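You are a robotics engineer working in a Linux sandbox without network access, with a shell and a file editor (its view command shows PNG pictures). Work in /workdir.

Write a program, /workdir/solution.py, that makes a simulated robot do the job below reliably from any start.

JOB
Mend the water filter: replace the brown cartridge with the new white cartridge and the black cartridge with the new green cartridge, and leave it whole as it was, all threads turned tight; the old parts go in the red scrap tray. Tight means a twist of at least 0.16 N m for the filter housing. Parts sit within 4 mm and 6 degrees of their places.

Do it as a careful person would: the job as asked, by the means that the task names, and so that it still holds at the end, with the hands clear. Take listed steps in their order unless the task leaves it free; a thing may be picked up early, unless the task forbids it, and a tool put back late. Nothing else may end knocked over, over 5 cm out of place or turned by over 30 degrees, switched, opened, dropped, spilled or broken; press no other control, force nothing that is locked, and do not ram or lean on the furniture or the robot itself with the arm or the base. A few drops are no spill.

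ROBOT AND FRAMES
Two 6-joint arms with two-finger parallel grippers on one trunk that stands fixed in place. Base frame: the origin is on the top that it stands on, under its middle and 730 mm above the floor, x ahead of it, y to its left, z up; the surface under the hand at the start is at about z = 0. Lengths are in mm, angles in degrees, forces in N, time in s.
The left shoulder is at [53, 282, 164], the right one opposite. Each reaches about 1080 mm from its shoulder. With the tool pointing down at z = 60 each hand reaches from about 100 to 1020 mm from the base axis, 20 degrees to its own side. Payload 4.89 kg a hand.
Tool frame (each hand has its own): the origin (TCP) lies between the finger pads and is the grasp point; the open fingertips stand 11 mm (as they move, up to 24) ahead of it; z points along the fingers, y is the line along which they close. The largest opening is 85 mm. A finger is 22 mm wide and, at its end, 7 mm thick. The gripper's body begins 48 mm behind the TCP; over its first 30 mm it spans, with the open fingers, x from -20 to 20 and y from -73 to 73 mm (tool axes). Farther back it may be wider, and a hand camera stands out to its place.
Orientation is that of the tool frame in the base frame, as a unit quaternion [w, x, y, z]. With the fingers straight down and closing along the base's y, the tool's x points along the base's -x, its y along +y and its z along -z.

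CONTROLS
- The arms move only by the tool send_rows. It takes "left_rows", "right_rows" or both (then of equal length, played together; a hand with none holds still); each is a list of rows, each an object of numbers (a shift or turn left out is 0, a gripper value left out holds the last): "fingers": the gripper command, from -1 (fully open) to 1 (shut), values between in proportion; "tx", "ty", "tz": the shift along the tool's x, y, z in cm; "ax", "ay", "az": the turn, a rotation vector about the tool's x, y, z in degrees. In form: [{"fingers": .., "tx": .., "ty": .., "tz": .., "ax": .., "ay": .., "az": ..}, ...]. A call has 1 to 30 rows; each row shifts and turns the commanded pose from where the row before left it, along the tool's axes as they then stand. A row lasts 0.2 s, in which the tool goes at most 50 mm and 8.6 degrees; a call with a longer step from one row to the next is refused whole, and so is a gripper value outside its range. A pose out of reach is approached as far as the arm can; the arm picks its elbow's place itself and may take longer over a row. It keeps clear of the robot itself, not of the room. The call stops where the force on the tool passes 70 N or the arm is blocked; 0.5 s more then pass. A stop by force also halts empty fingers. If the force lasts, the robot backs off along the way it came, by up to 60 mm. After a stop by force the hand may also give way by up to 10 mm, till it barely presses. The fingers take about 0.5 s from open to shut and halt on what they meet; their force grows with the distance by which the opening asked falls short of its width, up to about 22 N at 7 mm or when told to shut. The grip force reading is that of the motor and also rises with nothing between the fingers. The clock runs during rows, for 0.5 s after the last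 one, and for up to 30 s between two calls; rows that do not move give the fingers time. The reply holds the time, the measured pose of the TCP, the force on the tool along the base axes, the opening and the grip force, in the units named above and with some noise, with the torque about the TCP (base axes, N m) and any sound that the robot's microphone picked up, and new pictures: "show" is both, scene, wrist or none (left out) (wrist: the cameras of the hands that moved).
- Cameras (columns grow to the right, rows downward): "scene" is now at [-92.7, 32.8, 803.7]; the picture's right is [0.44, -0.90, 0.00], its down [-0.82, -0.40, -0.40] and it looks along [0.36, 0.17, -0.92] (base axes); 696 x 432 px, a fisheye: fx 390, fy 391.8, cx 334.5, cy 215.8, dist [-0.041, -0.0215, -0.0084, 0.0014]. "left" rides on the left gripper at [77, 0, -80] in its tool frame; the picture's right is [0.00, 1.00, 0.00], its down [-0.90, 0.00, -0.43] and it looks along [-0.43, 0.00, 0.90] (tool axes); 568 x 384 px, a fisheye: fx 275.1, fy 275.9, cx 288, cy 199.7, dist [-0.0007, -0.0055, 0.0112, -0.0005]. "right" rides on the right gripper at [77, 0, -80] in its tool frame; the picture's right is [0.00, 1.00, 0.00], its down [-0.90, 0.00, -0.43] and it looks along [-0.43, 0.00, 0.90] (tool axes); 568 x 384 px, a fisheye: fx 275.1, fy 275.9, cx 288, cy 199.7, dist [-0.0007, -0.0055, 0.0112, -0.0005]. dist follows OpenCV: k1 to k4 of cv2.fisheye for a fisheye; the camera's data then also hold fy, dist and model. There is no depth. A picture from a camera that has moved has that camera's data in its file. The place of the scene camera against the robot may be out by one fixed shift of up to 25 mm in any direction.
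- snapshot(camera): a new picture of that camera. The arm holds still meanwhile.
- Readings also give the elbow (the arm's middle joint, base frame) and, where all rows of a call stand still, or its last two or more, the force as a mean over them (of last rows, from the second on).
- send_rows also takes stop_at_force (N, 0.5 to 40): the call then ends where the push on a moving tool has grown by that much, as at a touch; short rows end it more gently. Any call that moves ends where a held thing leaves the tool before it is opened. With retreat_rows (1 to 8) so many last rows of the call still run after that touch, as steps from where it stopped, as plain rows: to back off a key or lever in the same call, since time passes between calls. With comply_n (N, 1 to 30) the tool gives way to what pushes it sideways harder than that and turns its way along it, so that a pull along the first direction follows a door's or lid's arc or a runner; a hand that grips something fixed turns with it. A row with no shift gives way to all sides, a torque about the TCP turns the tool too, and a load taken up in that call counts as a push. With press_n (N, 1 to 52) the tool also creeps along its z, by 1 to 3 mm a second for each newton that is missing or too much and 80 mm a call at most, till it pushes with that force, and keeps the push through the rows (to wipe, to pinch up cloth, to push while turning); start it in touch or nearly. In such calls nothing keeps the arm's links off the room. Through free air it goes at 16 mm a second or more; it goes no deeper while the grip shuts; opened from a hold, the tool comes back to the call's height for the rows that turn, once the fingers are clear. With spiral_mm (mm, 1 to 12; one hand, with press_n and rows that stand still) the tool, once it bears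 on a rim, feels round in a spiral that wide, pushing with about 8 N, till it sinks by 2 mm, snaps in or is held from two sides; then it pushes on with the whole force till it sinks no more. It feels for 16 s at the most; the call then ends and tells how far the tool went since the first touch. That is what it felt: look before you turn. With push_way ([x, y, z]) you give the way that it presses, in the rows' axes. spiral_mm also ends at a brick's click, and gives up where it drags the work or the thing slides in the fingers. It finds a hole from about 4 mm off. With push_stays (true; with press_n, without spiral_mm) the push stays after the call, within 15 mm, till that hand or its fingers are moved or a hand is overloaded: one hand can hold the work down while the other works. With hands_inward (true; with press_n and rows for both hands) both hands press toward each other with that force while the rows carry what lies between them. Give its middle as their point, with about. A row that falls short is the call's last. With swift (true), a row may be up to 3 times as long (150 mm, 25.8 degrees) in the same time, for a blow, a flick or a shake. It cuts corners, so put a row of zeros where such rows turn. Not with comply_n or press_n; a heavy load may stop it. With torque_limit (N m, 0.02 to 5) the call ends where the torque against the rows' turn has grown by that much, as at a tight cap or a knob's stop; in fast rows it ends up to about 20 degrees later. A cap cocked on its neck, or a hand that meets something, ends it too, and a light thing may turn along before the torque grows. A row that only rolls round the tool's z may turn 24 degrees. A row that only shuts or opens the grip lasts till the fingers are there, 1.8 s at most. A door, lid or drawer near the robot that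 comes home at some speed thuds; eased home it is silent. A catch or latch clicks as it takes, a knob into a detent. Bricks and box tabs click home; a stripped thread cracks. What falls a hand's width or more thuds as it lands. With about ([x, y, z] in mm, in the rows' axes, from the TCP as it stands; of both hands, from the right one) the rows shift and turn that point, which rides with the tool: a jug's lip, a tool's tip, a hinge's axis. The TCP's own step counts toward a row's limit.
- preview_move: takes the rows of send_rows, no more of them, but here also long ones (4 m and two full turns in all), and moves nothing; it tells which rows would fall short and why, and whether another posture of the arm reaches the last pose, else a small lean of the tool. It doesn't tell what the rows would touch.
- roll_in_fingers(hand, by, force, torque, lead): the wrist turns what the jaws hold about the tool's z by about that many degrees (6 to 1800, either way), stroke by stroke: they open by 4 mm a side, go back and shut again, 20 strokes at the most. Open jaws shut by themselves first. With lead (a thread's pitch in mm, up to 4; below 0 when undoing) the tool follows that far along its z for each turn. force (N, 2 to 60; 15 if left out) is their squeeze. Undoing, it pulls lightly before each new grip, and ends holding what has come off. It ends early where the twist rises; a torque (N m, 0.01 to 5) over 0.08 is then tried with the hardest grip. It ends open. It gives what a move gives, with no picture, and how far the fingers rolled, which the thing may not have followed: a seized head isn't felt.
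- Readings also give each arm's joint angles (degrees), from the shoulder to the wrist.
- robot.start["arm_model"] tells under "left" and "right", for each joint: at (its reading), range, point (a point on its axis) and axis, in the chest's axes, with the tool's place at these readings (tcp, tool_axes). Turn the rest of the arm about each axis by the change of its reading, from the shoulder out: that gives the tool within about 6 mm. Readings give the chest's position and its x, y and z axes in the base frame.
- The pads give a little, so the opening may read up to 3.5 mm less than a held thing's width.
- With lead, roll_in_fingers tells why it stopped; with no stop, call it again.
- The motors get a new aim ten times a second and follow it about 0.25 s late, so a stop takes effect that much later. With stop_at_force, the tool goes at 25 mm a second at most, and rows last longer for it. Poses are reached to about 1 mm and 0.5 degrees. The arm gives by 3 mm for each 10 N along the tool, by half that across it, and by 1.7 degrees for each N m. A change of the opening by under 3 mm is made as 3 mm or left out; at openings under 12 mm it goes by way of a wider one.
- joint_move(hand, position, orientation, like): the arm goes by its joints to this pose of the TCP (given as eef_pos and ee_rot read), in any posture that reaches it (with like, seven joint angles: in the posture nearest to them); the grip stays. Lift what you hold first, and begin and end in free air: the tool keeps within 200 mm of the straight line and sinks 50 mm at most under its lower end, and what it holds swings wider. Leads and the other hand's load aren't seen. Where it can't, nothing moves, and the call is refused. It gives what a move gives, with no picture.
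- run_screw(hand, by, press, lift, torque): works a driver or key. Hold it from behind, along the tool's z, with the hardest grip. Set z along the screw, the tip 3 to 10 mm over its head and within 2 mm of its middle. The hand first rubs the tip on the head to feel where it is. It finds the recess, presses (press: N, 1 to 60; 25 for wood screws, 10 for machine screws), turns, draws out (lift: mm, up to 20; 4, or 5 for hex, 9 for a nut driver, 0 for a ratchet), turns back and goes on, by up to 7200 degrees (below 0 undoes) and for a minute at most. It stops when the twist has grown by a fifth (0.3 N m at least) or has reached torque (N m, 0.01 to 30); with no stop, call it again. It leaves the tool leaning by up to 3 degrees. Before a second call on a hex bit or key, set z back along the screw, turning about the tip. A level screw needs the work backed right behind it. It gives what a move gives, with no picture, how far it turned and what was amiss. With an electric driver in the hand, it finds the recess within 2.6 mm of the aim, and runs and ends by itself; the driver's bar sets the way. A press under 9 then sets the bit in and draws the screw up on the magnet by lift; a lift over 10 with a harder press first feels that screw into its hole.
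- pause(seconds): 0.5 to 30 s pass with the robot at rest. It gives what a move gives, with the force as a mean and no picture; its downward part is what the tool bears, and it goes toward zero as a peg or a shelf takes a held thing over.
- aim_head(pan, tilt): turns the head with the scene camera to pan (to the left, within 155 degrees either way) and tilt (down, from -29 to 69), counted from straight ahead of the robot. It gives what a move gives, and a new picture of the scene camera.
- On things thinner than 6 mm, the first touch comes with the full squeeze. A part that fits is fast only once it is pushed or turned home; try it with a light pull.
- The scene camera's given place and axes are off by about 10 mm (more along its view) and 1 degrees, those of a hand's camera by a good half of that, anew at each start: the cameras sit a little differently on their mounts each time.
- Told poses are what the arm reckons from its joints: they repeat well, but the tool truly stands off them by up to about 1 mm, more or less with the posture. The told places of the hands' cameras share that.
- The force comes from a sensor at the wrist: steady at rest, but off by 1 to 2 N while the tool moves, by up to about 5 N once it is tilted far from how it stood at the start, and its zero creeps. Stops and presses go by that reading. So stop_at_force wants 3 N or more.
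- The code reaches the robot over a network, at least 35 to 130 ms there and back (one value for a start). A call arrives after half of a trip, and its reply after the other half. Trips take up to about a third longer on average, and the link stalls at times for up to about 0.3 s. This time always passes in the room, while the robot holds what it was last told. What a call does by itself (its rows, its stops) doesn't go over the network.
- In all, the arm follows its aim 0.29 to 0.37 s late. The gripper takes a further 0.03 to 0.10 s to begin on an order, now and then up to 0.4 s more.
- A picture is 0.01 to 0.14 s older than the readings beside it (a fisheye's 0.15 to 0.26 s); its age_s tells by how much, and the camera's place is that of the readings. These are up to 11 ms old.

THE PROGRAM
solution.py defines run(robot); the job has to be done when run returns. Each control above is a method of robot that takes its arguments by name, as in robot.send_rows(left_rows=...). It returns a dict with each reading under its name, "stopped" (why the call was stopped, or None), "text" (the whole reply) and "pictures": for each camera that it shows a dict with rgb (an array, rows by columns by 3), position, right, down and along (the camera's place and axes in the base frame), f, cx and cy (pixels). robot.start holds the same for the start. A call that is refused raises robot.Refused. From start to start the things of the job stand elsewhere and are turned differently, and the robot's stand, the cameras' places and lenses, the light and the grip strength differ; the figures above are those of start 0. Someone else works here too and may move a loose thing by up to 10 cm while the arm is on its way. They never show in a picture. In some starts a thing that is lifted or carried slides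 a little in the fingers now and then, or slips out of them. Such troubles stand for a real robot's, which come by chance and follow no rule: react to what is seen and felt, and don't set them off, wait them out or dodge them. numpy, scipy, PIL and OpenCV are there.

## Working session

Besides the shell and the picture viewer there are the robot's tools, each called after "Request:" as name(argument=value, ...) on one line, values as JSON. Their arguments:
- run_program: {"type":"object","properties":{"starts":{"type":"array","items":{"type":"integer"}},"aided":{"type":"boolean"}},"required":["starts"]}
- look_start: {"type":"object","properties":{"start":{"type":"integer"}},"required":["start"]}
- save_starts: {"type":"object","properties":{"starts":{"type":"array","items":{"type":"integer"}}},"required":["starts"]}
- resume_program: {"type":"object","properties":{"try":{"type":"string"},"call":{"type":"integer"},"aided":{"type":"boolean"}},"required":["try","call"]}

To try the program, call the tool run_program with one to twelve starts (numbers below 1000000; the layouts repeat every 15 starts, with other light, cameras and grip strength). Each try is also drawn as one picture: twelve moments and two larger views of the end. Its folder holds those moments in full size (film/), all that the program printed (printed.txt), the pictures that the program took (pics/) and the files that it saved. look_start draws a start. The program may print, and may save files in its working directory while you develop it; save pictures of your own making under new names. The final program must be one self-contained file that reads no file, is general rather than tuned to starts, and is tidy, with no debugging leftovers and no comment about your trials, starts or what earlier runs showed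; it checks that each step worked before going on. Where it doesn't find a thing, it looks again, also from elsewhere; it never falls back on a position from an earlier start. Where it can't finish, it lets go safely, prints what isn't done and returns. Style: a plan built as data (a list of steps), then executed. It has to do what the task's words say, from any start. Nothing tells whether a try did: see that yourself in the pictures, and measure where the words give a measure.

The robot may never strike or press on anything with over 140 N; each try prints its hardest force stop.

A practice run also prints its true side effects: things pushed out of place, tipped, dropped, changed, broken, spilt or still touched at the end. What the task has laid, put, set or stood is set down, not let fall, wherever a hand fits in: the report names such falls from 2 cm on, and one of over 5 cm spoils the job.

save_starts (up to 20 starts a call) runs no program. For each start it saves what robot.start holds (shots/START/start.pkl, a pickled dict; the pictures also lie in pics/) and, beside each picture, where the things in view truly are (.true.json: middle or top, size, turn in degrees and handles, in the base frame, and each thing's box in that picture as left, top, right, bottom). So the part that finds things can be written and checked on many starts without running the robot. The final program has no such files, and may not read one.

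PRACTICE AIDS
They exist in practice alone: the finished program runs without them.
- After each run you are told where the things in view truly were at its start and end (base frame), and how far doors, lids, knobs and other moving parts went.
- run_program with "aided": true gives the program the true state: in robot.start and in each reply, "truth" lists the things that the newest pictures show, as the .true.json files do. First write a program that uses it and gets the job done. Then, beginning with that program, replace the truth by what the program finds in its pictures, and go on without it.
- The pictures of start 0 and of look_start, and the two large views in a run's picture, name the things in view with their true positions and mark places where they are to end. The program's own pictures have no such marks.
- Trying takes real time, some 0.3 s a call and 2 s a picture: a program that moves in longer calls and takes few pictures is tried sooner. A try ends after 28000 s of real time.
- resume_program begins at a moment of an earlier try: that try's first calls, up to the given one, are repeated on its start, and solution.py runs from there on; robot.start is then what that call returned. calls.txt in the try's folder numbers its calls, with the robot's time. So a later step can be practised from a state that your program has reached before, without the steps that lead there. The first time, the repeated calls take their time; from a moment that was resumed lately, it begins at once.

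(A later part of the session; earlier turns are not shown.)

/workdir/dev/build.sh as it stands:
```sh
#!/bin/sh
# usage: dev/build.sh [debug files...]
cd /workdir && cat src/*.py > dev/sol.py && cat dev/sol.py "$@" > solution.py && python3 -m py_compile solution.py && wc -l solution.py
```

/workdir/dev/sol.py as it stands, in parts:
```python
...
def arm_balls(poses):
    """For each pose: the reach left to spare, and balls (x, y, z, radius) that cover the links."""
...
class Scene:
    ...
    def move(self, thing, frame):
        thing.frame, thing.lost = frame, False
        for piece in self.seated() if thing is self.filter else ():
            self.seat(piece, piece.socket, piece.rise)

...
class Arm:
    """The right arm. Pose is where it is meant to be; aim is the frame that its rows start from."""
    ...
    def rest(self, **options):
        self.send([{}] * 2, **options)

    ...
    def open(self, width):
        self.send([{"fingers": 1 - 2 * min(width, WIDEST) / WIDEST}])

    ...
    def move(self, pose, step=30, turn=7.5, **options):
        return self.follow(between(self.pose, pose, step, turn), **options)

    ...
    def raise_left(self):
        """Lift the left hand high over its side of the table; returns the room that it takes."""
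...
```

View /workdir/pics/counter.png

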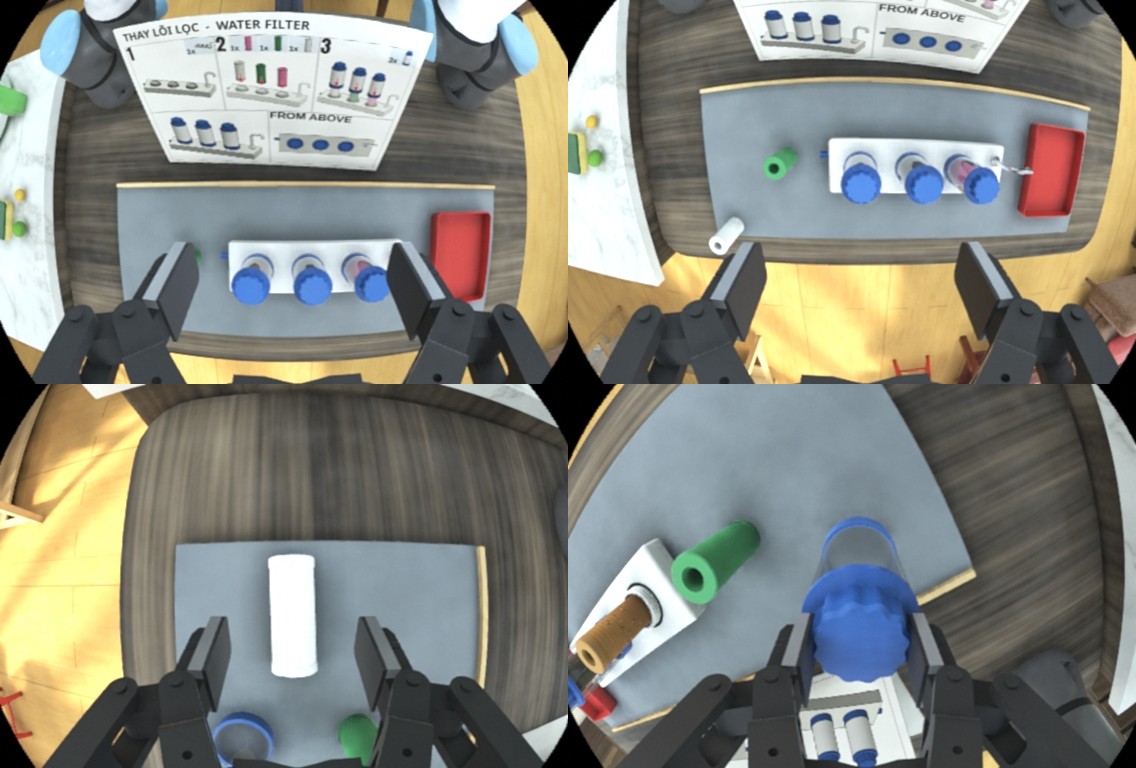

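```bash
cd /workdir; python3 - <<'E'
import sys,pickle,glob; sys.path.insert(0,'/workdir/dev')
from sol import *
np.set_printoptions(suppress=True,precision=2)
s=pickle.load(open(sorted(glob.glob('shots/*/start.pkl'))[0],'rb'))
m=s['arm_model']['right']
print({k:v for k,v in m.items() if k!='joints'} if isinstance(m,dict) else '')
for j in (m['joints'] if isinstance(m,dict) else m): print(j)
print(s['right_eef_pos'],s['right_elbow'],s['right_joint angles'])
sp,b=arm_balls(np.array([[*s['right_eef_pos'],0,0]])); print(b[0,-9:])
E
```

```text
{'at': [8.52, 7.15, 0.0, 84.64, 91.85, 90.0, 8.52], 'range': [[-170.0, 170.0], [-95.0, 112.0], [0.0, 0.0], [2.0, 164.0], [-66.0, 273.0], [-170.0, 170.0], [-175.0, 175.0]], 'point': [[60.0, -420.0, 0.0], [39.6, -283.5, 0.0], [39.6, -283.5, 0.0], [111.3, -405.2, 421.7], [498.8, -347.2, 409.5], [480.0, -221.6, 409.5], [579.0, -206.8, 309.6]], 'axis': [[0.0, 0.0, 1.0], [-0.1482, 0.989, 0.0], [0.0, 0.0, 0.0], [-0.1482, 0.989, 0.0], [0.1482, -0.989, 0.0], [-0.989, -0.1482, -0.001], [0.001, 0.0001, -1.0]], 'slides': [False, False, False, False, False, False, False], 'tcp': [579.1, -206.7, 167.5], 'tool_axes': [[-1.0, 0.0, -0.001], [0.0, 1.0, 0.0001], [0.001, 0.0001, -1.0]]}Traceback (most recent call last):
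  File "<stdin>", line 7, in <module>
KeyError: 'joints'
```

```bash
cd /workdir; ls runs/030_start86/film | head -20; ls runs/030_start85/film | head -20
```

```text
00_0s.png
01_35s.png
02_61s.png
03_103s.png
04_145s.png
05_184s.png
06_273s.png
07_350s.png
08_511s.png
09_703s.png
10_790s.png
11_891s.png
00_0s.png
01_24s.png
02_62s.png
03_88s.png
04_113s.png
05_142s.png
06_210s.png
07_264s.png
08_328s.png
09_419s.png
10_591s.png
11_693s.png
```

```bash
cd /workdir; cat > dev/x_wrist.py <<'E'


def run(robot):
    np.set_printoptions(suppress=True, precision=0)
    arm = Arm(robot); arm.raise_left()
    for p in ((447, -303, 330, -75, 0), (449, -303, 330, -75, 45), (449, -303, 330, -75, 90), (449, -303, 200, -75, 90), (449, -303, 160, -75, 90)):
        arm.move(np.array(p, float)); r = arm.reply
        print(p, r["right_joint angles"], r["right_elbow"], r["stopped"], arm_balls(np.array([p], float))[1][0, [-9, -4]])
    robot.aim_head(pan=-50, tilt=55)
    arm.rest(show="scene")
E
dev/build.sh dev/x_wrist.py
```

```text
1739 solution.py
```

```bash
cd /workdir && ls && wc -l src/*.py && cat dev/build.sh && cat dev/x_wrist.py
```

```text
__pycache__
dev
pics
runs
shots
solution.py
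src
src_bak_026
src_bak_028
start0
  455 src/a_model.py
  219 src/b_vision.py
  304 src/c_scene.py
  149 src/d_arm.py
  602 src/e_job.py
 1729 total
#!/bin/sh
# usage: dev/build.sh [debug files...]
cd /workdir && cat src/*.py > dev/sol.py && cat dev/sol.py "$@" > solution.py && python3 -m py_compile solution.py && wc -l solution.py


def run(robot):
    np.set_printoptions(suppress=True, precision=0)
    arm = Arm(robot); arm.raise_left()
    for p in ((447, -303, 330, -75, 0), (449, -303, 330, -75, 45), (449, -303, 330, -75, 90), (449, -303, 200, -75, 90), (449, -303, 160, -75, 90)):
        arm.move(np.array(p, float)); r = arm.reply
        print(p, r["right_joint angles"], r["right_elbow"], r["stopped"], arm_balls(np.array([p], float))[1][0, [-9, -4]])
    robot.aim_head(pan=-50, tilt=55)
    arm.rest(show="scene")
```

```bash
cd /workdir && cat src/a_model.py
```

```text
"""Replace two cartridges of a three-stage water filter.

The right hand does the work and finds everything with its own camera, which it first
calibrates on the filter. Lengths are in mm, angles in degrees, forces in N.
A pose of the hand is (x, y, z, yaw, pitch); at yaw = pitch = 0 the fingers point down and
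close along y, and a positive pitch brings the camera above the fingers.
"""
import collections
import contextlib
import copy
import itertools

import cv2
import numpy as np
from numpy.linalg import inv, norm
from scipy.ndimage import map_coordinates
from scipy.spatial.transform import Rotation

# ---------------------------------------------------------------------------------------------
# Geometry
# ---------------------------------------------------------------------------------------------

UP = np.array([0.0, 0.0, 1.0])


def unit(vectors):
    return vectors / (norm(vectors, axis=-1, keepdims=True) + 1e-9)


def heading(radians):
    return np.stack([np.cos(radians), np.sin(radians), 0 * radians], -1)


def bearing(vector):
    return np.degrees(np.arctan2(vector[1], vector[0]))


def spread(half, spacing):
    """Middles, from -1 to 1, of the stretches about this long that make up twice the half."""
    count = int(round(2 * half / spacing))
    return (np.arange(count) + 0.5) * 2 / max(count, 1) - 1


def rigid(shift=(0, 0, 0), turn=(0, 0, 0)):
    """The frame with this origin and this rotation vector."""
    frame = np.eye(4)
    frame[:3, :3] = cv2.Rodrigues(np.radians(np.array(turn, float)))[0]
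    frame[:3, 3] = shift
    return frame


def carried(frame, points):
    """Points of a frame, given in its parent's axes."""
    return np.asarray(points, float) @ frame[:3, :3].T + frame[:3, 3]


def along(foot, axis):
    """A frame at the foot whose z is the axis."""
    swing = np.cross(UP, axis)
    return rigid(foot, unit(swing) * np.degrees(np.arctan2(norm(swing), axis[2])))


def tool_frame(poses):
    """The tool's frame at one pose or at each of an array of poses."""
    poses = np.asarray(poses, float)
    yaw, pitch = np.radians(poses[..., 3]), np.radians(poses[..., 4])
    cy, sy, cp, sp = np.cos(yaw), np.sin(yaw), np.cos(pitch), np.sin(pitch)
    frame = np.zeros(poses.shape[:-1] + (4, 4))
    frame[..., :3, 0] = np.stack([-cy * cp, -sy * cp, sp], -1)
    frame[..., :3, 1] = np.stack([-sy, cy, 0 * cy], -1)
    frame[..., :3, 2] = np.stack([-cy * sp, -sy * sp, -cp], -1)
    frame[..., :3, 3] = poses[..., :3]
    frame[..., 3, 3] = 1
    return frame


def raised(pose, by):
    return np.asarray(pose, float) + [0, 0, by, 0, 0]


class Shape:
    """A convex part of a body. Its methods work in its own frame, at its middle.

    The outline of a part with a tint is looked for in pictures. A part that is not solid is
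    only a mark: it neither hides anything nor stands in the way. Edges of its own tint, or of
    one that it blends with, can't be made out in front of it.
    """

    blends = None

    def __init__(self, low, high, tint=None, solid=True, frame=np.eye(4), rounding=0):
        low, high = np.array(low, float), np.array(high, float)
        self.half = (high - low) / 2
        self.frame = frame @ rigid((low + high) / 2)
        self.tint, self.solid, self.rounding = tint, solid, rounding

    def distance(self, points):
        excess = self.excess(points)
        return norm(np.maximum(excess, 0), axis=-1) + np.minimum(excess.max(-1), 0)

    def hit(self, eye, rays):
        """How far each ray runs from the eye before it meets the part."""
        rays = np.where(abs(rays) < 1e-9, 1e-9, rays)
        ends = np.stack([(-self.half - eye) / rays, (self.half - eye) / rays])
        enter, leave = self.narrow(eye, rays, ends.min(0).max(-1), ends.max(0).min(-1))
        return np.where((enter < leave) & (leave > 0), enter, np.inf)

    def moved(self, frame):
        twin = copy.copy(self)
        twin.frame = frame @ self.frame
        return twin

    def probes(self):
        """A few points inside the part, in its body's frame."""
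        return carried(self.frame, 0.6 * self.half * np.vstack([np.eye(3), -np.eye(3)]))

    def outline(self, eyes, spacing):
        """For each eye: points on the edges, their outward side, and which lie on the silhouette."""
        rim, normals = (np.tile(array, (2, 1)) for array in self.rim(spacing))
        ends = np.repeat([1, -1], len(rim) // 2)
        points = rim + np.outer(ends, UP) * self.half
        sights = eyes[:, None] - points
        to_side, to_end = np.sum(sights * normals, -1), sights[..., 2] * ends
        outwards = unit(abs(to_end)[..., None] * normals + (abs(to_side) * ends)[..., None] * UP)
        inset = self.rounding * (normals + np.outer(ends, UP) - outwards)
        return points - inset, outwards, to_side * to_end < 0


class Slab(Shape):
    """A box between two corners."""

    def excess(self, points):
        return abs(points) - self.half

    def narrow(self, eye, rays, enter, leave):
        return enter, leave

    def rim(self, spacing):
        found = []
        for normal in np.array([[1, 0, 0], [0, 1, 0], [-1, 0, 0], [0, -1, 0]]):
            run = np.cross(UP, normal) * self.half
            found += [(normal * self.half + k * run, normal) for k in spread(norm(run), spacing)]
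        return np.array(found).transpose(1, 0, 2)


class Drum(Shape):
    """A cylinder along z."""

    def __init__(self, radius, low, high, tint=None, solid=True, y=0):
        super().__init__((-radius, y - radius, low), (radius, y + radius, high), tint, solid)

    def excess(self, points):
        across = np.hypot(points[..., 0], points[..., 1])
        return np.stack([across - self.half[0], abs(points[..., 2]) - self.half[2]], -1)

    def narrow(self, eye, rays, enter, leave):
        slope = np.sum(rays[:, :2] ** 2, 1)
        middle = -(rays[:, :2] @ eye[:2]) / slope
        chord = np.sqrt(np.maximum(middle ** 2 - (eye[:2] @ eye[:2] - self.half[0] ** 2) / slope, 0))
        return np.maximum(enter, middle - chord), np.minimum(leave, middle + chord)

    def rim(self, spacing):
        normals = heading(np.pi * spread(np.pi * self.half[0], spacing))
        return self.half[0] * normals, normals

    def outline(self, eyes, spacing):
        radius, offset = self.half[0], norm(eyes[:, :2], axis=1, keepdims=True)
        levels = np.repeat(spread(self.half[2], spacing), 2)
        sides = np.resize([1, -1], len(levels))
        normals = heading(np.arctan2(eyes[:, 1:2], eyes[:, :1])
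                          + sides * np.arccos(radius / np.maximum(offset, radius)))
        flanks = (radius * normals + np.outer(levels, UP) * self.half, normals,
                  np.broadcast_to(offset > 1.5 * radius, normals.shape[:2]))
        return [np.concatenate(pair, 1) for pair in zip(super().outline(eyes, spacing), flanks)]


class Bore(Drum):
    """The mark of a dark hole, of which only the lip on the eye's side shows sharply."""

    def __init__(self, radius, level):
        super().__init__(radius, level - 0.1, level + 0.1, "dark", solid=False)

    def outline(self, eyes, spacing):
        points, outwards, shown = super().outline(eyes, spacing)
        return points, outwards, shown & (np.sum(points[..., :2] * eyes[:, None, :2], -1) > 0)


class Body:
    """A thing made of parts. Its frame lies at its foot and is None until it is found."""

    centre = (0, 0, 0)

    def __init__(self, name, parts, frame=None):
        self.name, self.parts, self.frame = name, parts, frame
        self.lost = frame is None

    def at(self, *point):
        return carried(self.frame, point)

    @property
    def middle(self):
        return self.at(*self.centre)

    def tinted(self):
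        return [part for part in self.parts if part.tint]

    def solids(self):
        return [(part, inv(self.frame @ part.frame)) for part in self.parts if part.solid]

    def distance(self, points):
        return np.min([part.distance(carried(back, points)) for part, back in self.solids()], 0)


class Piece(Body):
    """A round thing that the hand carries. Socket is the one that it sits on, if any."""

    def __init__(self, name, parts, radius, length):
        super().__init__(name, parts)
        self.radius, self.length = radius, length
        self.centre = (0, 0, length / 2)
        self.socket, self.rise = None, 0.0

    def lose(self):
        self.lost, self.socket = True, None

    @property
    def axis(self):
        return self.frame[:3, 2]

    @property
    def lean(self):
        return np.degrees(np.arccos(min(self.axis[2], 1)))

    @property
    def fallen(self):
        return self.lean > 20

    def depth(self, axis):
        """How far the lowest point lies under the middle when the axis points this way."""
        rise = np.minimum(abs(axis[..., 2]), 1)
        return self.length / 2 * rise + self.radius * np.sqrt(1 - rise ** 2)

    def balls(self, frame):
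        """Middles and radii of balls that stand for the piece, at this frame, in tests for clearance."""
        radius, length = self.radius, self.length
        core = [(0, 0, z, radius) for z in np.linspace(radius, length - radius, 4)]
        rims = [(r * np.cos(a), r * np.sin(a), z, 4) for z in (4, length - 4)
                for r, count in ((radius - 3, 10), (radius / 2, 4))
                for a in np.linspace(0, 2 * np.pi, count, endpoint=False)]
        balls = np.array(core + rims)
        return np.c_[carried(frame, balls[:, :3]), balls[:, 3]]


# ---------------------------------------------------------------------------------------------
# The shapes of the things
# ---------------------------------------------------------------------------------------------

BOARD_TOP = 12.0                  # thickness of the board that everything stands on
BOARD_HALF = (160, 430)
TRAY_HALF = (100, 75)
TRAY_FLOOR = 4.0
SOCKETS = (-90.0, 0.0, 90.0)      # along the filter's y
DECK = 36.0                       # top of the filter's base, over the board
SPIGOT = 21.0                     # height of a socket's spigot over the deck
THREAD = 8.0                      # how far a housing rises till it is free
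LEAD = 4.0                        # and how far in one turn
KNOB_GRIP = 132.5                 # the TCP's height over a housing's foot when it holds the knob
KNOB_WIDTH = 43.0
CARTRIDGE_LENGTH = 95.0
LEAFLET_HALF = 213.0              # half the width of the leaflet's leaning panel


def board():
    x, y = BOARD_HALF
    return Body("board", [Slab((-x, -y, BOARD_TOP - 1), (x, y, BOARD_TOP), "grey"),
                          Slab((-x - 6, -y, 0), (-x + 8, y, 20))])


def tray():
    x, y = TRAY_HALF
    walls = [Slab((s * (x - 2) - 2, -y, 0), (s * (x - 2) + 2, y, 35)) for s in (-1, 1)]
    walls += [Slab((-x, s * (y - 2) - 2, 0), (x, s * (y - 2) + 2, 35)) for s in (-1, 1)]
    return Body("scrap tray", [Slab((-x - 0.5, -y - 0.5, 8), (x + 0.5, y + 0.5, 35.5), "red", solid=False),
                               Slab((-x, -y, 0), (x, y, TRAY_FLOOR))] + walls)


def leaflet():
    panel = Slab((-308, -LEAFLET_HALF, -3), (0, LEAFLET_HALF, 0), "white",
                 frame=rigid((96, 0, 0), (0, 60, 0)))
    props = [Slab((0, y - 2, 0), (40, y + 2, 215), frame=rigid((-82, 0, 0), (0, 11, 0)))
             for y in (-126, 126)]
    return Body("leaflet", [panel] + props)


def filter_base():
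    parts = [Slab((-48.4, -145.4, 0), (48.4, 185.4, DECK + 0.4), "white", rounding=4),
             Slab((-30, 138, DECK), (6, 206, 128)),
             Slab((-22, -163, 10), (-8, -145, 26))]
    for y in SOCKETS:
        collar = Drum(24.5, DECK, DECK + 13, y=y)
        collar.blends = "black"
        parts += [collar, Drum(5.5, DECK, DECK + SPIGOT, y=y)]
    return Body("filter", parts)


def seal(socket):
    """The rubber ring that shows at a socket without a housing."""
    return Drum(28.5, DECK, DECK + 1, "dark", solid=False, y=SOCKETS[socket])


def housing(name):
    parts = [Drum(29.4, 1.3, 16, "blue"), Drum(28, 16, 103), Drum(28.6, 103, 107.4, "blue"),
             Drum(20.8, 107.4, 126, "blue")]
    return Piece(name, parts, 29, 126)


def cartridge(colour):
    parts = [Drum(19, 0, 11, colour), Drum(18.25, 11, 84, colour), Drum(19, 84, 95, colour)]
    parts += [Bore(8.9, -0.2), Bore(8.9, CARTRIDGE_LENGTH + 0.2)]
    return Piece(colour + " cartridge", parts, 19, CARTRIDGE_LENGTH)


def fingertip(opening):
    """How far the fingertips stand ahead of the TCP."""
    return np.sqrt(57 ** 2 - (opening / 2 - 5) ** 2) - 32


def gripper(opening, frame):
    """The gripper as its own camera sees it."""
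    gap, tip = opening / 2, fingertip(opening)
    parts = [Slab((-22, -45, -80), (22, 45, -46))]
    for side in (rigid(), rigid(turn=(0, 0, 180))):
        parts += [Slab((-12, gap - 0.5, tip - 40), (12, gap + 9, tip + 1), frame=side),
                  Slab((-11, gap + 5, tip - 55), (11, gap + 17, tip - 14), frame=side),
                  Slab((-21, gap - 4, -80), (21, gap + 36, tip - 40), frame=side)]
    return Body("gripper", parts, frame)


# ---------------------------------------------------------------------------------------------
# The arm's reach and room
# ---------------------------------------------------------------------------------------------

SHOULDER = np.array([60.0, -420.0, 164.0])    # of the right arm, on its first axis
UPPER_ARM, FOREARM = 425.0, 392.0
WRIST_SIDE, WRIST_LINK, WRIST_TO_TCP = 134.0, 100.0, 242.0
ROLL_RANGE = 172.0


def swing_for(wrist):
    """The right arm's first joint angle, in radians, that brings the wrist here."""
    offset = wrist[..., :2] - SHOULDER[:2]
    side = np.arcsin(WRIST_SIDE / np.maximum(norm(offset, axis=-1), WRIST_SIDE))
    return np.arctan2(offset[..., 1], offset[..., 0]) - side


def arm_balls(poses):
    """For each pose: the reach left to spare, and balls (x, y, z, radius) that cover the links."""
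    frames = tool_frame(poses)
    pointing = frames[:, :3, 2]
    wrist = frames[:, :3, 3] - WRIST_TO_TCP * pointing
    swing = swing_for(wrist)
    ahead = np.stack([np.cos(swing), np.sin(swing), 0 * swing], 1)
    inward = np.cross(UP, ahead)
    link = np.cross(pointing, inward)
    knee = wrist - WRIST_LINK * unit(link)
    forward, rise = np.sum((knee - SHOULDER) * ahead, 1), knee[:, 2] - SHOULDER[2]
    span = np.hypot(forward, rise)
    bend = (UPPER_ARM ** 2 + span ** 2 - FOREARM ** 2) / (2 * UPPER_ARM * span)
    slope = np.arctan2(rise, forward) + np.arccos(np.clip(bend, -1, 1))
    upper = np.cos(slope)[:, None] * ahead + np.sin(slope)[:, None] * UP
    roll = np.degrees(np.arctan2(np.sum(link * frames[:, :3, 1], 1), -np.sum(link * frames[:, :3, 0], 1)))
    roll += 360 * np.round((np.degrees(swing) - poses[:, 3] - roll) / 360)
    spare = np.min([span - 220, 805 - span, 150 * (norm(link, axis=1) - 0.45),
                    2 * (ROLL_RANGE - abs(roll))], 0)
    shoulder, elbow = SHOULDER + 138 * inward, SHOULDER + UPPER_ARM * upper
    chain = [(shoulder + k * inward, 61) for k in (-60, -20, 20)]
    chain += [(shoulder + k * upper, 52) for k in range(50, 400, 25)]
    chain += [(elbow + k * inward, 58) for k in (10, 80, 150)]
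    chain += [(elbow + k * (knee - WRIST_SIDE * inward - elbow), 45) for k in np.linspace(0.15, 1, 7)]
    chain += [(knee - k * inward, 45) for k in (0, 50, 100)]
    chain += [(knee + k * unit(link), 45) for k in (-25, 50, 125)]
    chain += [(wrist + k * pointing, 45) for k in (-20, 40, 75)]
    return spare, np.stack([np.c_[place, np.full(len(poses), size)] for place, size in chain], 1)


def hand_balls(opening):
    """Balls (x, y, z, radius) in the tool's frame that cover the gripper and its camera."""
    gap, tip = opening / 2, fingertip(opening)
    balls = [(0, 0, -70, 24), (0, 0, -105, 42), (0, 0, -135, 44), (77, 0, -88, 24), (48, 0, -100, 22)]
    balls += [(*37 * heading(angle)[:2], -86, 10) for angle in np.radians(np.arange(120, 241, 20))]
    for side in (-1, 1):
        balls += [(x, side * (gap + 3.5), tip - z, 4.5) for x in (-7.5, 0, 7.5) for z in (3.5, 13)]
        balls += [(0, side * (gap + 6), tip - 27, 12), (0, side * (gap + 16), tip - 47, 17),
                  (0, side * (gap / 2 + 30), -52, 22), (0, side * 48, -74, 23), (0, side * 24, -70, 23)]
    return np.array(balls, float)


def clearances(poses, hand, bodies):
    """At each pose (columns): the gaps to each body and to the table, and the reach to spare."""
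    poses = np.atleast_2d(poses)
    spare, arm = arm_balls(poses)
    frames = tool_frame(poses)
    places = np.einsum("nij,kj->nki", frames[:, :3, :3], hand[:, :3]) + frames[:, None, :3, 3]
    places = np.concatenate([places, arm[..., :3]], 1)
    radii = np.r_[hand[:, 3], arm[0, :, 3]]
    gaps = [(body.distance(places) - radii).min(1) for body in bodies]
    return np.array(gaps + [(places[..., 2] - radii).min(1), spare])


def crowding(gaps, least=2.0):
    """A cost for poses that leave little room, infinite where they leave less than the least."""
    cost = np.sum(np.maximum(25 - gaps, 0) ** 2 / 10 + 4 * np.maximum(8 - gaps, 0) ** 2, 0)
    return np.where(gaps.min(0) < least, np.inf, cost)


def between(start, end, step, turn):
    """Poses from start to end, the start left out, at most step mm and turn degrees apart."""
    change = np.asarray(end, float) - start
    count = int(np.ceil(max(norm(change[:3]) / step, norm(change[3:]) / turn, 1)))
    return start + change * np.arange(1, count + 1)[:, None] / count


def ways(start, end, height):
    """The corners of ways that cross at about this height: straight, upright, or bowed out along x.

    Those that bow towards the robot come first, since they keep a load from the table's far edge.
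    """
    first, last = (raised(pose, max(height - pose[2], 0)) for pose in (start, end))
    yield [first, last]
    if max(abs(first[4]), abs(last[4])) > 35:
        yield [first, np.r_[first[:4], 0], np.r_[last[:4], 0], last]
    for bow in (-70, -110, -150, 70, 110):
        corners = first + np.outer((0.15, 0.8), last - first)
        corners[:, 0] = (first[0] + last[0]) / 2 + bow
        yield [first, *corners, last]
        if height > end[2] + 60:
            yield [first, *corners, raised(end, 50)]


def route(start, end, hand, bodies, lowest):
    """The corners of the lowest roomy way up, across and down; else of the least cramped, if any."""
    at_start, at_end = clearances([start, end], hand, bodies).T
    wanted = np.r_[np.clip(np.minimum(at_start, at_end) - 1, 4, 18)[:-1], 2]
    least = np.minimum(at_start - 2, 2)
    best, best_lack = None, np.inf
    for height in max(min(start[2], end[2]), lowest) + np.arange(0, 300, 20):
        for corners in ways(start, end, height):
            poses = np.vstack(corners[:1] + [between(a, b, 12, 8) for a, b in zip(corners, corners[1:])])
            gaps = clearances(poses, hand, bodies).min(1)
            lack = norm(np.maximum(wanted - gaps, 0))
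            if lack == 0:
                return corners
            if lack < best_lack and np.all(gaps >= least):
                best, best_lack = corners, lack
    return best
```

```bash
cd /workdir && cat src/e_job.py | head -420
```

```text
# ---------------------------------------------------------------------------------------------
# The work
# ---------------------------------------------------------------------------------------------

# Poses that overlook the table and keep the upper arm upright, away from whatever stands near it.
LOOKOUTS = np.array([(430, -60, 430, 0, 5), (410, -280, 400, 0, 5), (400, 60, 380, 0, 0),
                     (380, 0, 430, 0, 25), (420, -150, 380, 90, 0), (400, 0, 380, -80, 0)], float)
OVER_BOARD, _, OVER_TRAY, FACING_LEAFLET = LOOKOUTS[:4]
YAWS = np.arange(-135, 181, 15.0)
PITCHES = (0, 15, -15, 30, -30, 45, -45)
STROKE = (-110.0, 170.0)          # the yaws between which the hand turns a housing
HOVER = 55.0                      # height over a grasp from which the hand looks at it
CRUISE = 180.0                    # least height at which the empty hand crosses the table
CLEAR = 28.0                      # how far a load is kept over what it leaves or comes down on
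SLACK = 20.0                      # how much wider than a thing the fingers open
TOUCH = 4.0                       # force at which a lowering hand stops
TIGHT = 0.25                      # N m to which a housing is tightened
ROOM = 12.0                       # least gap that the arm should keep from the leaflet
NUDGES = ((2.5, 0), (-2.5, 0), (0, 2.5), (0, -2.5))    # where to feel for a socket after a miss
LAST_RESORT = 300.0               # cost of a pose that is taken only where no other will do
TRIES = 8


class Worker:
    """Looks, picks up and sets down, with an eye on everything that stands around."""

    def __init__(self, robot):
        self.arm, self.scene = Arm(robot), Scene()
        self.fixtures, self.stops = [], []
        self.held, self.in_hand, self.width = None, None, None
        self.leaflet_shift = 0.0

    # -- room

    def obstacles(self, *without):
        return self.scene.known((self.held, *without)) + self.fixtures

    def balls(self):
        """Balls in the tool's frame that cover the hand and what it holds."""
        balls = hand_balls(self.arm.opening)
        return balls if self.held is None else np.vstack([balls, self.held.balls(self.in_hand)])

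    def cramping(self, poses, opening, *without):
        """The cost of coming down to each of the poses with the fingers this far open."""
        gaps = [clearances(raised(poses, rise), hand_balls(opening), self.obstacles(*without))
                for rise in (0, 40, 110)]
        stopped = sum(norm((poses - stop) / (30, 30, 120, 40, 12), axis=1) < 1 for stop in self.stops)
        return crowding(np.min(gaps, 0)) + abs(poses[:, 3] - self.arm.pose[3]) / 100 + LAST_RESORT * stopped

    def check(self, arrived=True):
        """After a move: the hand still holds its load and was not stopped."""
        if self.held is not None and not arrived:
            self.arm.rest()
        if self.held is not None and abs(self.arm.opening - self.width) > 6:
            piece, self.held = self.held, None
            piece.lose()
            raise Setback(f"the {piece.name} slipped out of the fingers")
        if not arrived:
            self.stops.append(self.arm.pose)
            raise Setback("the hand was stopped on its way")

    def travel(self, pose):
        """Go to the pose: a load as low as there is room, an empty hand over all that is loose."""
        step, lowest = (35, CRUISE) if self.held is None else (20, 0)
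        corners = route(self.arm.pose, pose, self.balls(), self.obstacles(), lowest)
        if corners is None:
            self.stops.append(pose)
            raise Setback("there is no clear way for the hand")
        for corner in corners:
            if norm(corner - self.arm.pose) > 3:
                self.arm.rebase()
                self.check(self.arm.move(corner, step))
        self.arm.rebase()
        self.check(self.arm.move(pose, step=10, stop_at_force=TOUCH))

    # -- looking

    def view(self):
        """A picture; from it, how the hand's load sits in the fingers."""
        picture = self.arm.picture()
        tool = self.arm.frame
        view = View(picture, gripper(self.arm.opening, tool), self.scene.mount)
        self.check()
        if self.held is not None:
            self.held.frame = tool @ self.in_hand
            self.scene.track_held(view, self.held, tool)
            self.in_hand = inv(tool) @ self.held.frame
        return view

    def look(self):
        view = self.view()
        self.scene.review(view, self.held)
        return view

    def search(self, views, things):
        for view, thing in itertools.product(views, things):
            if thing.lost:
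                self.scene.search(view, thing)

    def poses_around(self, thing):
        """Poses that show the thing's place from each side from which there is room."""
        for yaw in (-90, 0, 90, 175):
            poses = np.array([(*(thing.middle - back * heading(np.radians(yaw)))[:2], 240, yaw, 0)
                              for back in (70, 35, 0)])
            costs = self.cramping(poses, self.arm.opening) + [0, 5, 10]
            if np.isfinite(costs.min()):
                yield poses[costs.argmin()]

    def find(self, *things):
        """Look from one place after another till none of the things is lost; returns the views."""
        last_seen = [thing for thing in things if isinstance(thing, Piece) and thing.frame is not None]
        near = [pose for thing in last_seen for pose in self.poses_around(thing)]
        views = []
        for pose in [None, *near, *LOOKOUTS, *raised(LOOKOUTS, -90)]:
            if not any(thing.lost for thing in things):
                break
            if pose is not None:
                if clearances(pose, self.balls(), self.obstacles()).min() < 10:
                    continue
                self.travel(pose)
            views.append(self.view())
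            self.search(views[-1:], things)
        missing = [thing.name for thing in things if thing.lost]
        if missing:
            raise Unfinished("not to be seen: " + ", ".join(missing))
        return views

    # -- choosing poses

    def grasps(self, piece):
        """The poses at which the fingers could close on the piece, their costs, and its width there."""
        is_housing, width = piece in self.scene.housings, 2 * piece.radius
        if piece.fallen:
            middle = piece.middle + max(28 - piece.radius, 0) * UP
            places = [(middle + offset * piece.axis + rise * UP, 10 * rise)
                      for offset in (0, 17, 34, -17, -34) for rise in (0, 6)]
            turns = list(itertools.product(bearing(piece.axis) + 180 * np.arange(-1, 2), PITCHES))
        elif is_housing:
            places, turns, width = [(piece.at(0, 0, KNOB_GRIP), 0)], [(yaw, 0) for yaw in YAWS], KNOB_WIDTH
        else:
            places, turns = [(piece.at(0, 0, piece.length - 16), 0)], list(itertools.product(YAWS, PITCHES))
        choices = np.array([(*place, yaw, pitch, cost + (pitch / 15) ** 2)
                            for place, cost in places for yaw, pitch in turns])
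        return choices[:, :5], choices[:, 5], width

    @staticmethod
    def placements(piece, in_hand, places, yaws, lying):
        """The poses that bring the load down on each of the places, upright or lying, at each yaw."""
        pitch = np.degrees(np.arctan2(in_hand[0, 2], -in_hand[2, 2]))
        point, height = in_hand[:3, 3], 0
        if lying:
            pitch -= np.copysign(90, pitch)
            point, height = carried(in_hand, piece.centre), piece.radius
        poses = raised([(*place, yaw, pitch) for place in places for yaw in yaws], height)
        poses[:, :3] -= tool_frame(poses)[:, :3, :3] @ point
        return poses

    def best_placement(self, piece, in_hand, width, goal):
        """The least cost of setting the piece down at the goal; the spot and yaw, and whether lying."""
        choices = []
        for lying in (False, True):
            poses = self.placements(piece, in_hand, carried(goal.support.frame, goal.spots), YAWS, lying)
            costs = self.cramping(poses, width + SLACK, piece) + np.repeat(goal.costs, len(YAWS))
            if abs(poses[0, 4]) > 35:
                half_tilted = raised(poses, 110) * (1, 1, 1, 1, 0.5)
                costs += crowding(clearances(half_tilted, hand_balls(width), self.obstacles(piece)), 6)
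            if lying:
                gaps = clearances(raised(poses, 12), piece.balls(in_hand), self.obstacles(piece))
                costs += LAST_RESORT + crowding(gaps, 8)
            best = costs.argmin()
            choices.append((costs[best], goal.spots[best // len(YAWS)], poses[best, 3], lying))
            if goal.socket is not None or costs[best] < LAST_RESORT:
                break
        return min(choices, key=lambda choice: choice[0])

    def best_grasp(self, piece, goal):
        """The grasp, if any, that leaves the most room for taking the piece and setting it down."""
        poses, costs, width = self.grasps(piece)
        costs = costs + self.cramping(poses, width + SLACK, piece)
        best, least, placing = None, np.inf, {}
        for k in np.argsort(costs):
            if costs[k] >= least:
                break
            in_hand = inv(tool_frame(poses[k])) @ piece.frame
            hold = tuple(np.round(in_hand[:3, 3] / 8))
            if hold not in placing:
                placing[hold] = self.best_placement(piece, in_hand, width, goal)[0]
            if costs[k] + placing[hold] < least:
                best, least = poses[k], costs[k] + placing[hold]
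        return best, width

    # -- picking up and setting down

    def approach(self, piece, pose, width):
        """Bring the open fingers round the piece, following it as the pictures show it."""
        offset = pose - np.r_[piece.middle, 0, 0]
        planned = piece.middle
        self.arm.open(width + SLACK)
        self.travel(raised(pose, HOVER))
        for rise, least in ((HOVER, BORNE_OUT), (0, BORNE_OUT / 2)):
            if not self.scene.confirm(self.look(), piece, least) or norm(piece.middle - planned) > 10:
                raise Setback(f"the {piece.name} is not where it was")
            pose = offset + np.r_[piece.middle, 0, 0]
            self.arm.settle(raised(pose, rise))
            if rise:
                self.check(self.arm.move(pose, step=6, stop_at_force=TOUCH))

    def grip(self, piece, width):
        self.arm.shut()
        if abs(self.arm.opening - width) > 5:
            piece.lose()
            raise Setback(f"the fingers did not close on the {piece.name}")
        self.held, self.width = piece, self.arm.opening
        self.in_hand = inv(self.arm.frame) @ piece.frame

    def release(self):
        if self.held is not None:
            self.held.frame, self.held = self.arm.frame @ self.in_hand, None
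        self.arm.open(max(self.width or 0, self.arm.opening) + SLACK)

    def lift(self, piece):
        """Raise the piece clear of what it stands on, and see that it came along."""
        rise = CLEAR + self.scene.sheathed(piece, piece.socket)
        piece.socket = None
        self.check(self.arm.move(raised(self.arm.pose, rise), step=8))
        self.look()

    def lower(self, pose, leeway, nudges):
        """Lower the load till it bears, anew after each nudge; tells whether it went right down."""
        for nudge in ((0, 0), *nudges):
            aim = pose + np.r_[nudge, 0, 0, 0]
            if any(nudge):
                self.arm.move(raised(self.arm.pose, 4))
                self.arm.move(np.r_[aim[:2], self.arm.pose[2:]])
            if self.arm.move(raised(aim, 5), step=3, stop_at_force=TOUCH):
                self.arm.move(raised(aim, -7), step=1, stop_at_force=TOUCH)
            self.check()
            if abs(self.arm.frame[2, 3] - pose[2]) <= leeway:
                return True
        return False

    def set_down(self, piece, goal):
        """Lower the piece at the goal till it bears, and let go only if it is right down."""
        cost, spot, yaw, lying = self.best_placement(piece, self.in_hand, self.width, goal)
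        if not np.isfinite(cost):
            raise Unfinished(f"there is no room to set the {piece.name} down")

        def pose(rise):
            place = goal.support.at(*spot) + rise * UP
            return self.placements(piece, self.in_hand, [place], [yaw], lying)[0]

        hover = CLEAR + self.scene.sheathed(piece, goal.socket)
        self.travel(pose(hover))
        for rise in (hover, 18) if hover > 90 else (hover,):
            if rise < hover:
                self.check(self.arm.move(pose(rise), step=6, stop_at_force=TOUCH))
            view = self.look()
            if goal.socket is not None and not self.scene.track(view, goal.support):
                goal.support.lost = True
                raise Setback("the filter is not where it was")
            if norm((pose(rise) - self.arm.pose)[:2]) > 12:
                raise Setback(f"the {piece.name} is not over its place")
            self.arm.settle(pose(rise), self.in_hand[:3, 3])
        leeway = CLEAR - 3 if goal.socket is None else 3.5 if piece in self.scene.housings else 6
        if not self.lower(pose(0), leeway, () if goal.socket is None else NUDGES):
            self.check(self.arm.move(pose(hover), step=8))
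            raise Setback(f"the {piece.name} did not go right down")
        self.release()
        if goal.socket is not None:
            self.scene.seat(piece, goal.socket, spot[2] - DECK)
        elif not lying:
            piece.frame = rigid(goal.support.at(*spot))
        self.check(self.arm.move(raised(self.arm.pose, HOVER), step=12))

    def back_off(self):
        """With an empty hand, open the fingers and rise clear of what is near them."""
        if self.held is None:
            self.release()
            self.arm.move(raised(self.arm.pose, np.clip(230 - self.arm.pose[2], 0, HOVER)), step=12)

    def persist(self, action):
        """Do the action, and after a setback do it anew."""
        for _ in range(TRIES):
            try:
                return action()
            except Setback as setback:
                reason = str(setback)
                print("Trying again:", reason)
                self.back_off()
        raise Unfinished(reason)

    def slide_leaflet(self, by):
        """Push the leaflet to the left by so much, with the shut fingers on its panel's edge."""
        stand, side = self.scene.leaflet, -np.sign(by)
        start = stand.at(32, side * (LEAFLET_HALF + 40), 110)
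        poses = np.array([(*start, yaw, pitch) for yaw in (-15, 0, 15, 30) for pitch in (30, 45)])
        costs = self.cramping(poses, 0)
        if not np.isfinite(costs.min()):
            raise Setback("there is no room to push the leaflet")
        pose, way = poses[costs.argmin()], np.r_[-side * stand.frame[:3, 1], 0, 0]
        self.arm.shut()
        self.travel(pose)
        self.arm.move(pose + (abs(by) + 28) * way, step=4, stop_at_force=3 * TOUCH)
        before, pushed = stand.middle, max((self.arm.pose - pose) @ way - 28, 0)
        stand.frame, stand.lost = rigid(pushed * way[:3]) @ stand.frame, True
        self.leaflet_shift += pushed * way[1]
        self.arm.move(self.arm.pose - 28 * way, step=10)
        self.travel(FACING_LEAFLET)
        self.find(stand)
        self.leaflet_shift += stand.middle[1] - before[1] - pushed * way[1]

    def make_room(self, piece):
        """Slide the leaflet aside if the upper arm would brush it on reaching for the piece."""
        stand = self.scene.leaflet
        poses, _, width = self.grasps(piece)
        poses = poses[np.isfinite(self.cramping(poses, width + SLACK, piece, stand))]
        for shift in range(0, 121, 20) if len(poses) else ():
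            aside = Body(stand.name, stand.parts, rigid((0, shift, 0)) @ stand.frame)
            if clearances(poses, hand_balls(width + SLACK), [aside])[0].max() >= ROOM:
                return self.slide_leaflet(shift + 20) if shift else None

    def shoves(self, piece):
        """The pushes that would bring a fallen piece within grasp: cost, first and last pose."""
        twin = copy.copy(piece)
        for quarter in range(4):
            yaw = bearing(piece.axis) + 90 * quarter
            way = np.r_[heading(np.radians(yaw)), 0, 0]
            behind = piece.middle - ((piece.radius if quarter % 2 else piece.length / 2) + 30) * way[:3]
            poses = np.array([(*behind, turn, pitch) for turn in yaw % 90 + np.arange(-180, 91, 90)
                              for pitch in PITCHES])
            poses[:, :3] -= (fingertip(0) - 5) * tool_frame(poses)[:, :3, 2]
            costs = self.cramping(poses, 0)
            for distance in range(20, 261, 20):
                ends = poses + (distance + 20) * way
                costs = np.maximum(costs, self.cramping(ends, 0, piece))
                if not (np.isfinite(costs.min()) and self.scene.has_room(piece, distance * way[:3])):
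                    break
                twin.frame = rigid(distance * way[:3]) @ piece.frame
                grasps, _, width = self.grasps(twin)
                cost = distance + costs.min() + self.cramping(grasps, width + SLACK, piece).min()
                if np.isfinite(cost):
                    yield cost, poses[costs.argmin()], ends[costs.argmin()]

    def work_free(self, piece):
        """Push a fallen piece into the open; or else move a loose neighbour, or the leaflet, away."""
        shoves = list(self.shoves(piece)) if piece.fallen else []
        if shoves:
            _, first, last = min(shoves, key=lambda shove: shove[0])
            self.arm.shut()
            self.travel(first)
            self.arm.move(last, step=4, stop_at_force=TOUCH)
            return self.arm.move(self.arm.pose + 10 * unit(first - last), step=5)
        loose = [other for other in self.scene.loose(piece) if norm(other.middle - piece.middle) < 170]
        for other in sorted(loose, key=lambda other: norm(other.middle - piece.middle)):
            if self.best_grasp(other, self.scene.on_board(other))[0] is not None:
                return self.bring(other, lambda _: self.scene.on_board(other, away_from=piece))
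        if piece.fallen and self.leaflet_shift < 70:
            return self.slide_leaflet(120 - self.leaflet_shift)
        raise Unfinished(f"there is no room to take the {piece.name} and set it down")

    def take(self, piece, goal):
        self.make_room(piece)
        pose, width = self.best_grasp(piece, goal)
        if pose is None:
            self.work_free(piece)
            piece.lost = piece.socket is None
            raise Setback(f"there was no room to take the {piece.name}")
        self.approach(piece, pose, width)
        self.grip(piece, width)

    def bring(self, piece, make_goal):
        """Take the piece from wherever it is and stand it at the goal."""
        def action():
            self.find(*self.scene.missing())
            goal = make_goal(piece)
            if goal.support is not self.scene.board and (self.held is not None or piece.fallen):
                self.bring(piece, self.scene.on_board)
                goal = make_goal(piece)
            if self.held is None:
                self.take(piece, goal)
            self.lift(piece)
            self.set_down(piece, goal)
            view = self.look()
            if not (self.scene.in_view(view, piece) and self.scene.confirm(view, piece)):
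                piece.lose()
                self.find(piece)
            if not self.scene.is_at(piece, goal):
                raise Setback(f"the {piece.name} does not stand where it was put")

        self.persist(action)


class Job(Worker):
    """The steps of the plan."""

    def __init__(self, robot):
        super().__init__(robot)
        self.sockets = {}

    def housing_of(self, colour):
        return self.scene.housings[self.sockets[colour]]

    def clear_left_arm(self):
        self.fixtures.append(self.arm.raise_left())
        self.arm.move(FACING_LEAFLET)

    def survey(self):
        """Find everything, calibrate the camera, and see which cartridge sits in which socket."""
        scene = self.scene

        def calibrate():
            scene.filter.lost = True
            self.travel(OVER_BOARD)
            views = self.find(scene.filter)[-1:]
            for pose in self.poses_around(scene.filter):
                self.travel(pose)
                views.append(self.view())
            if not scene.calibrate(views):
```

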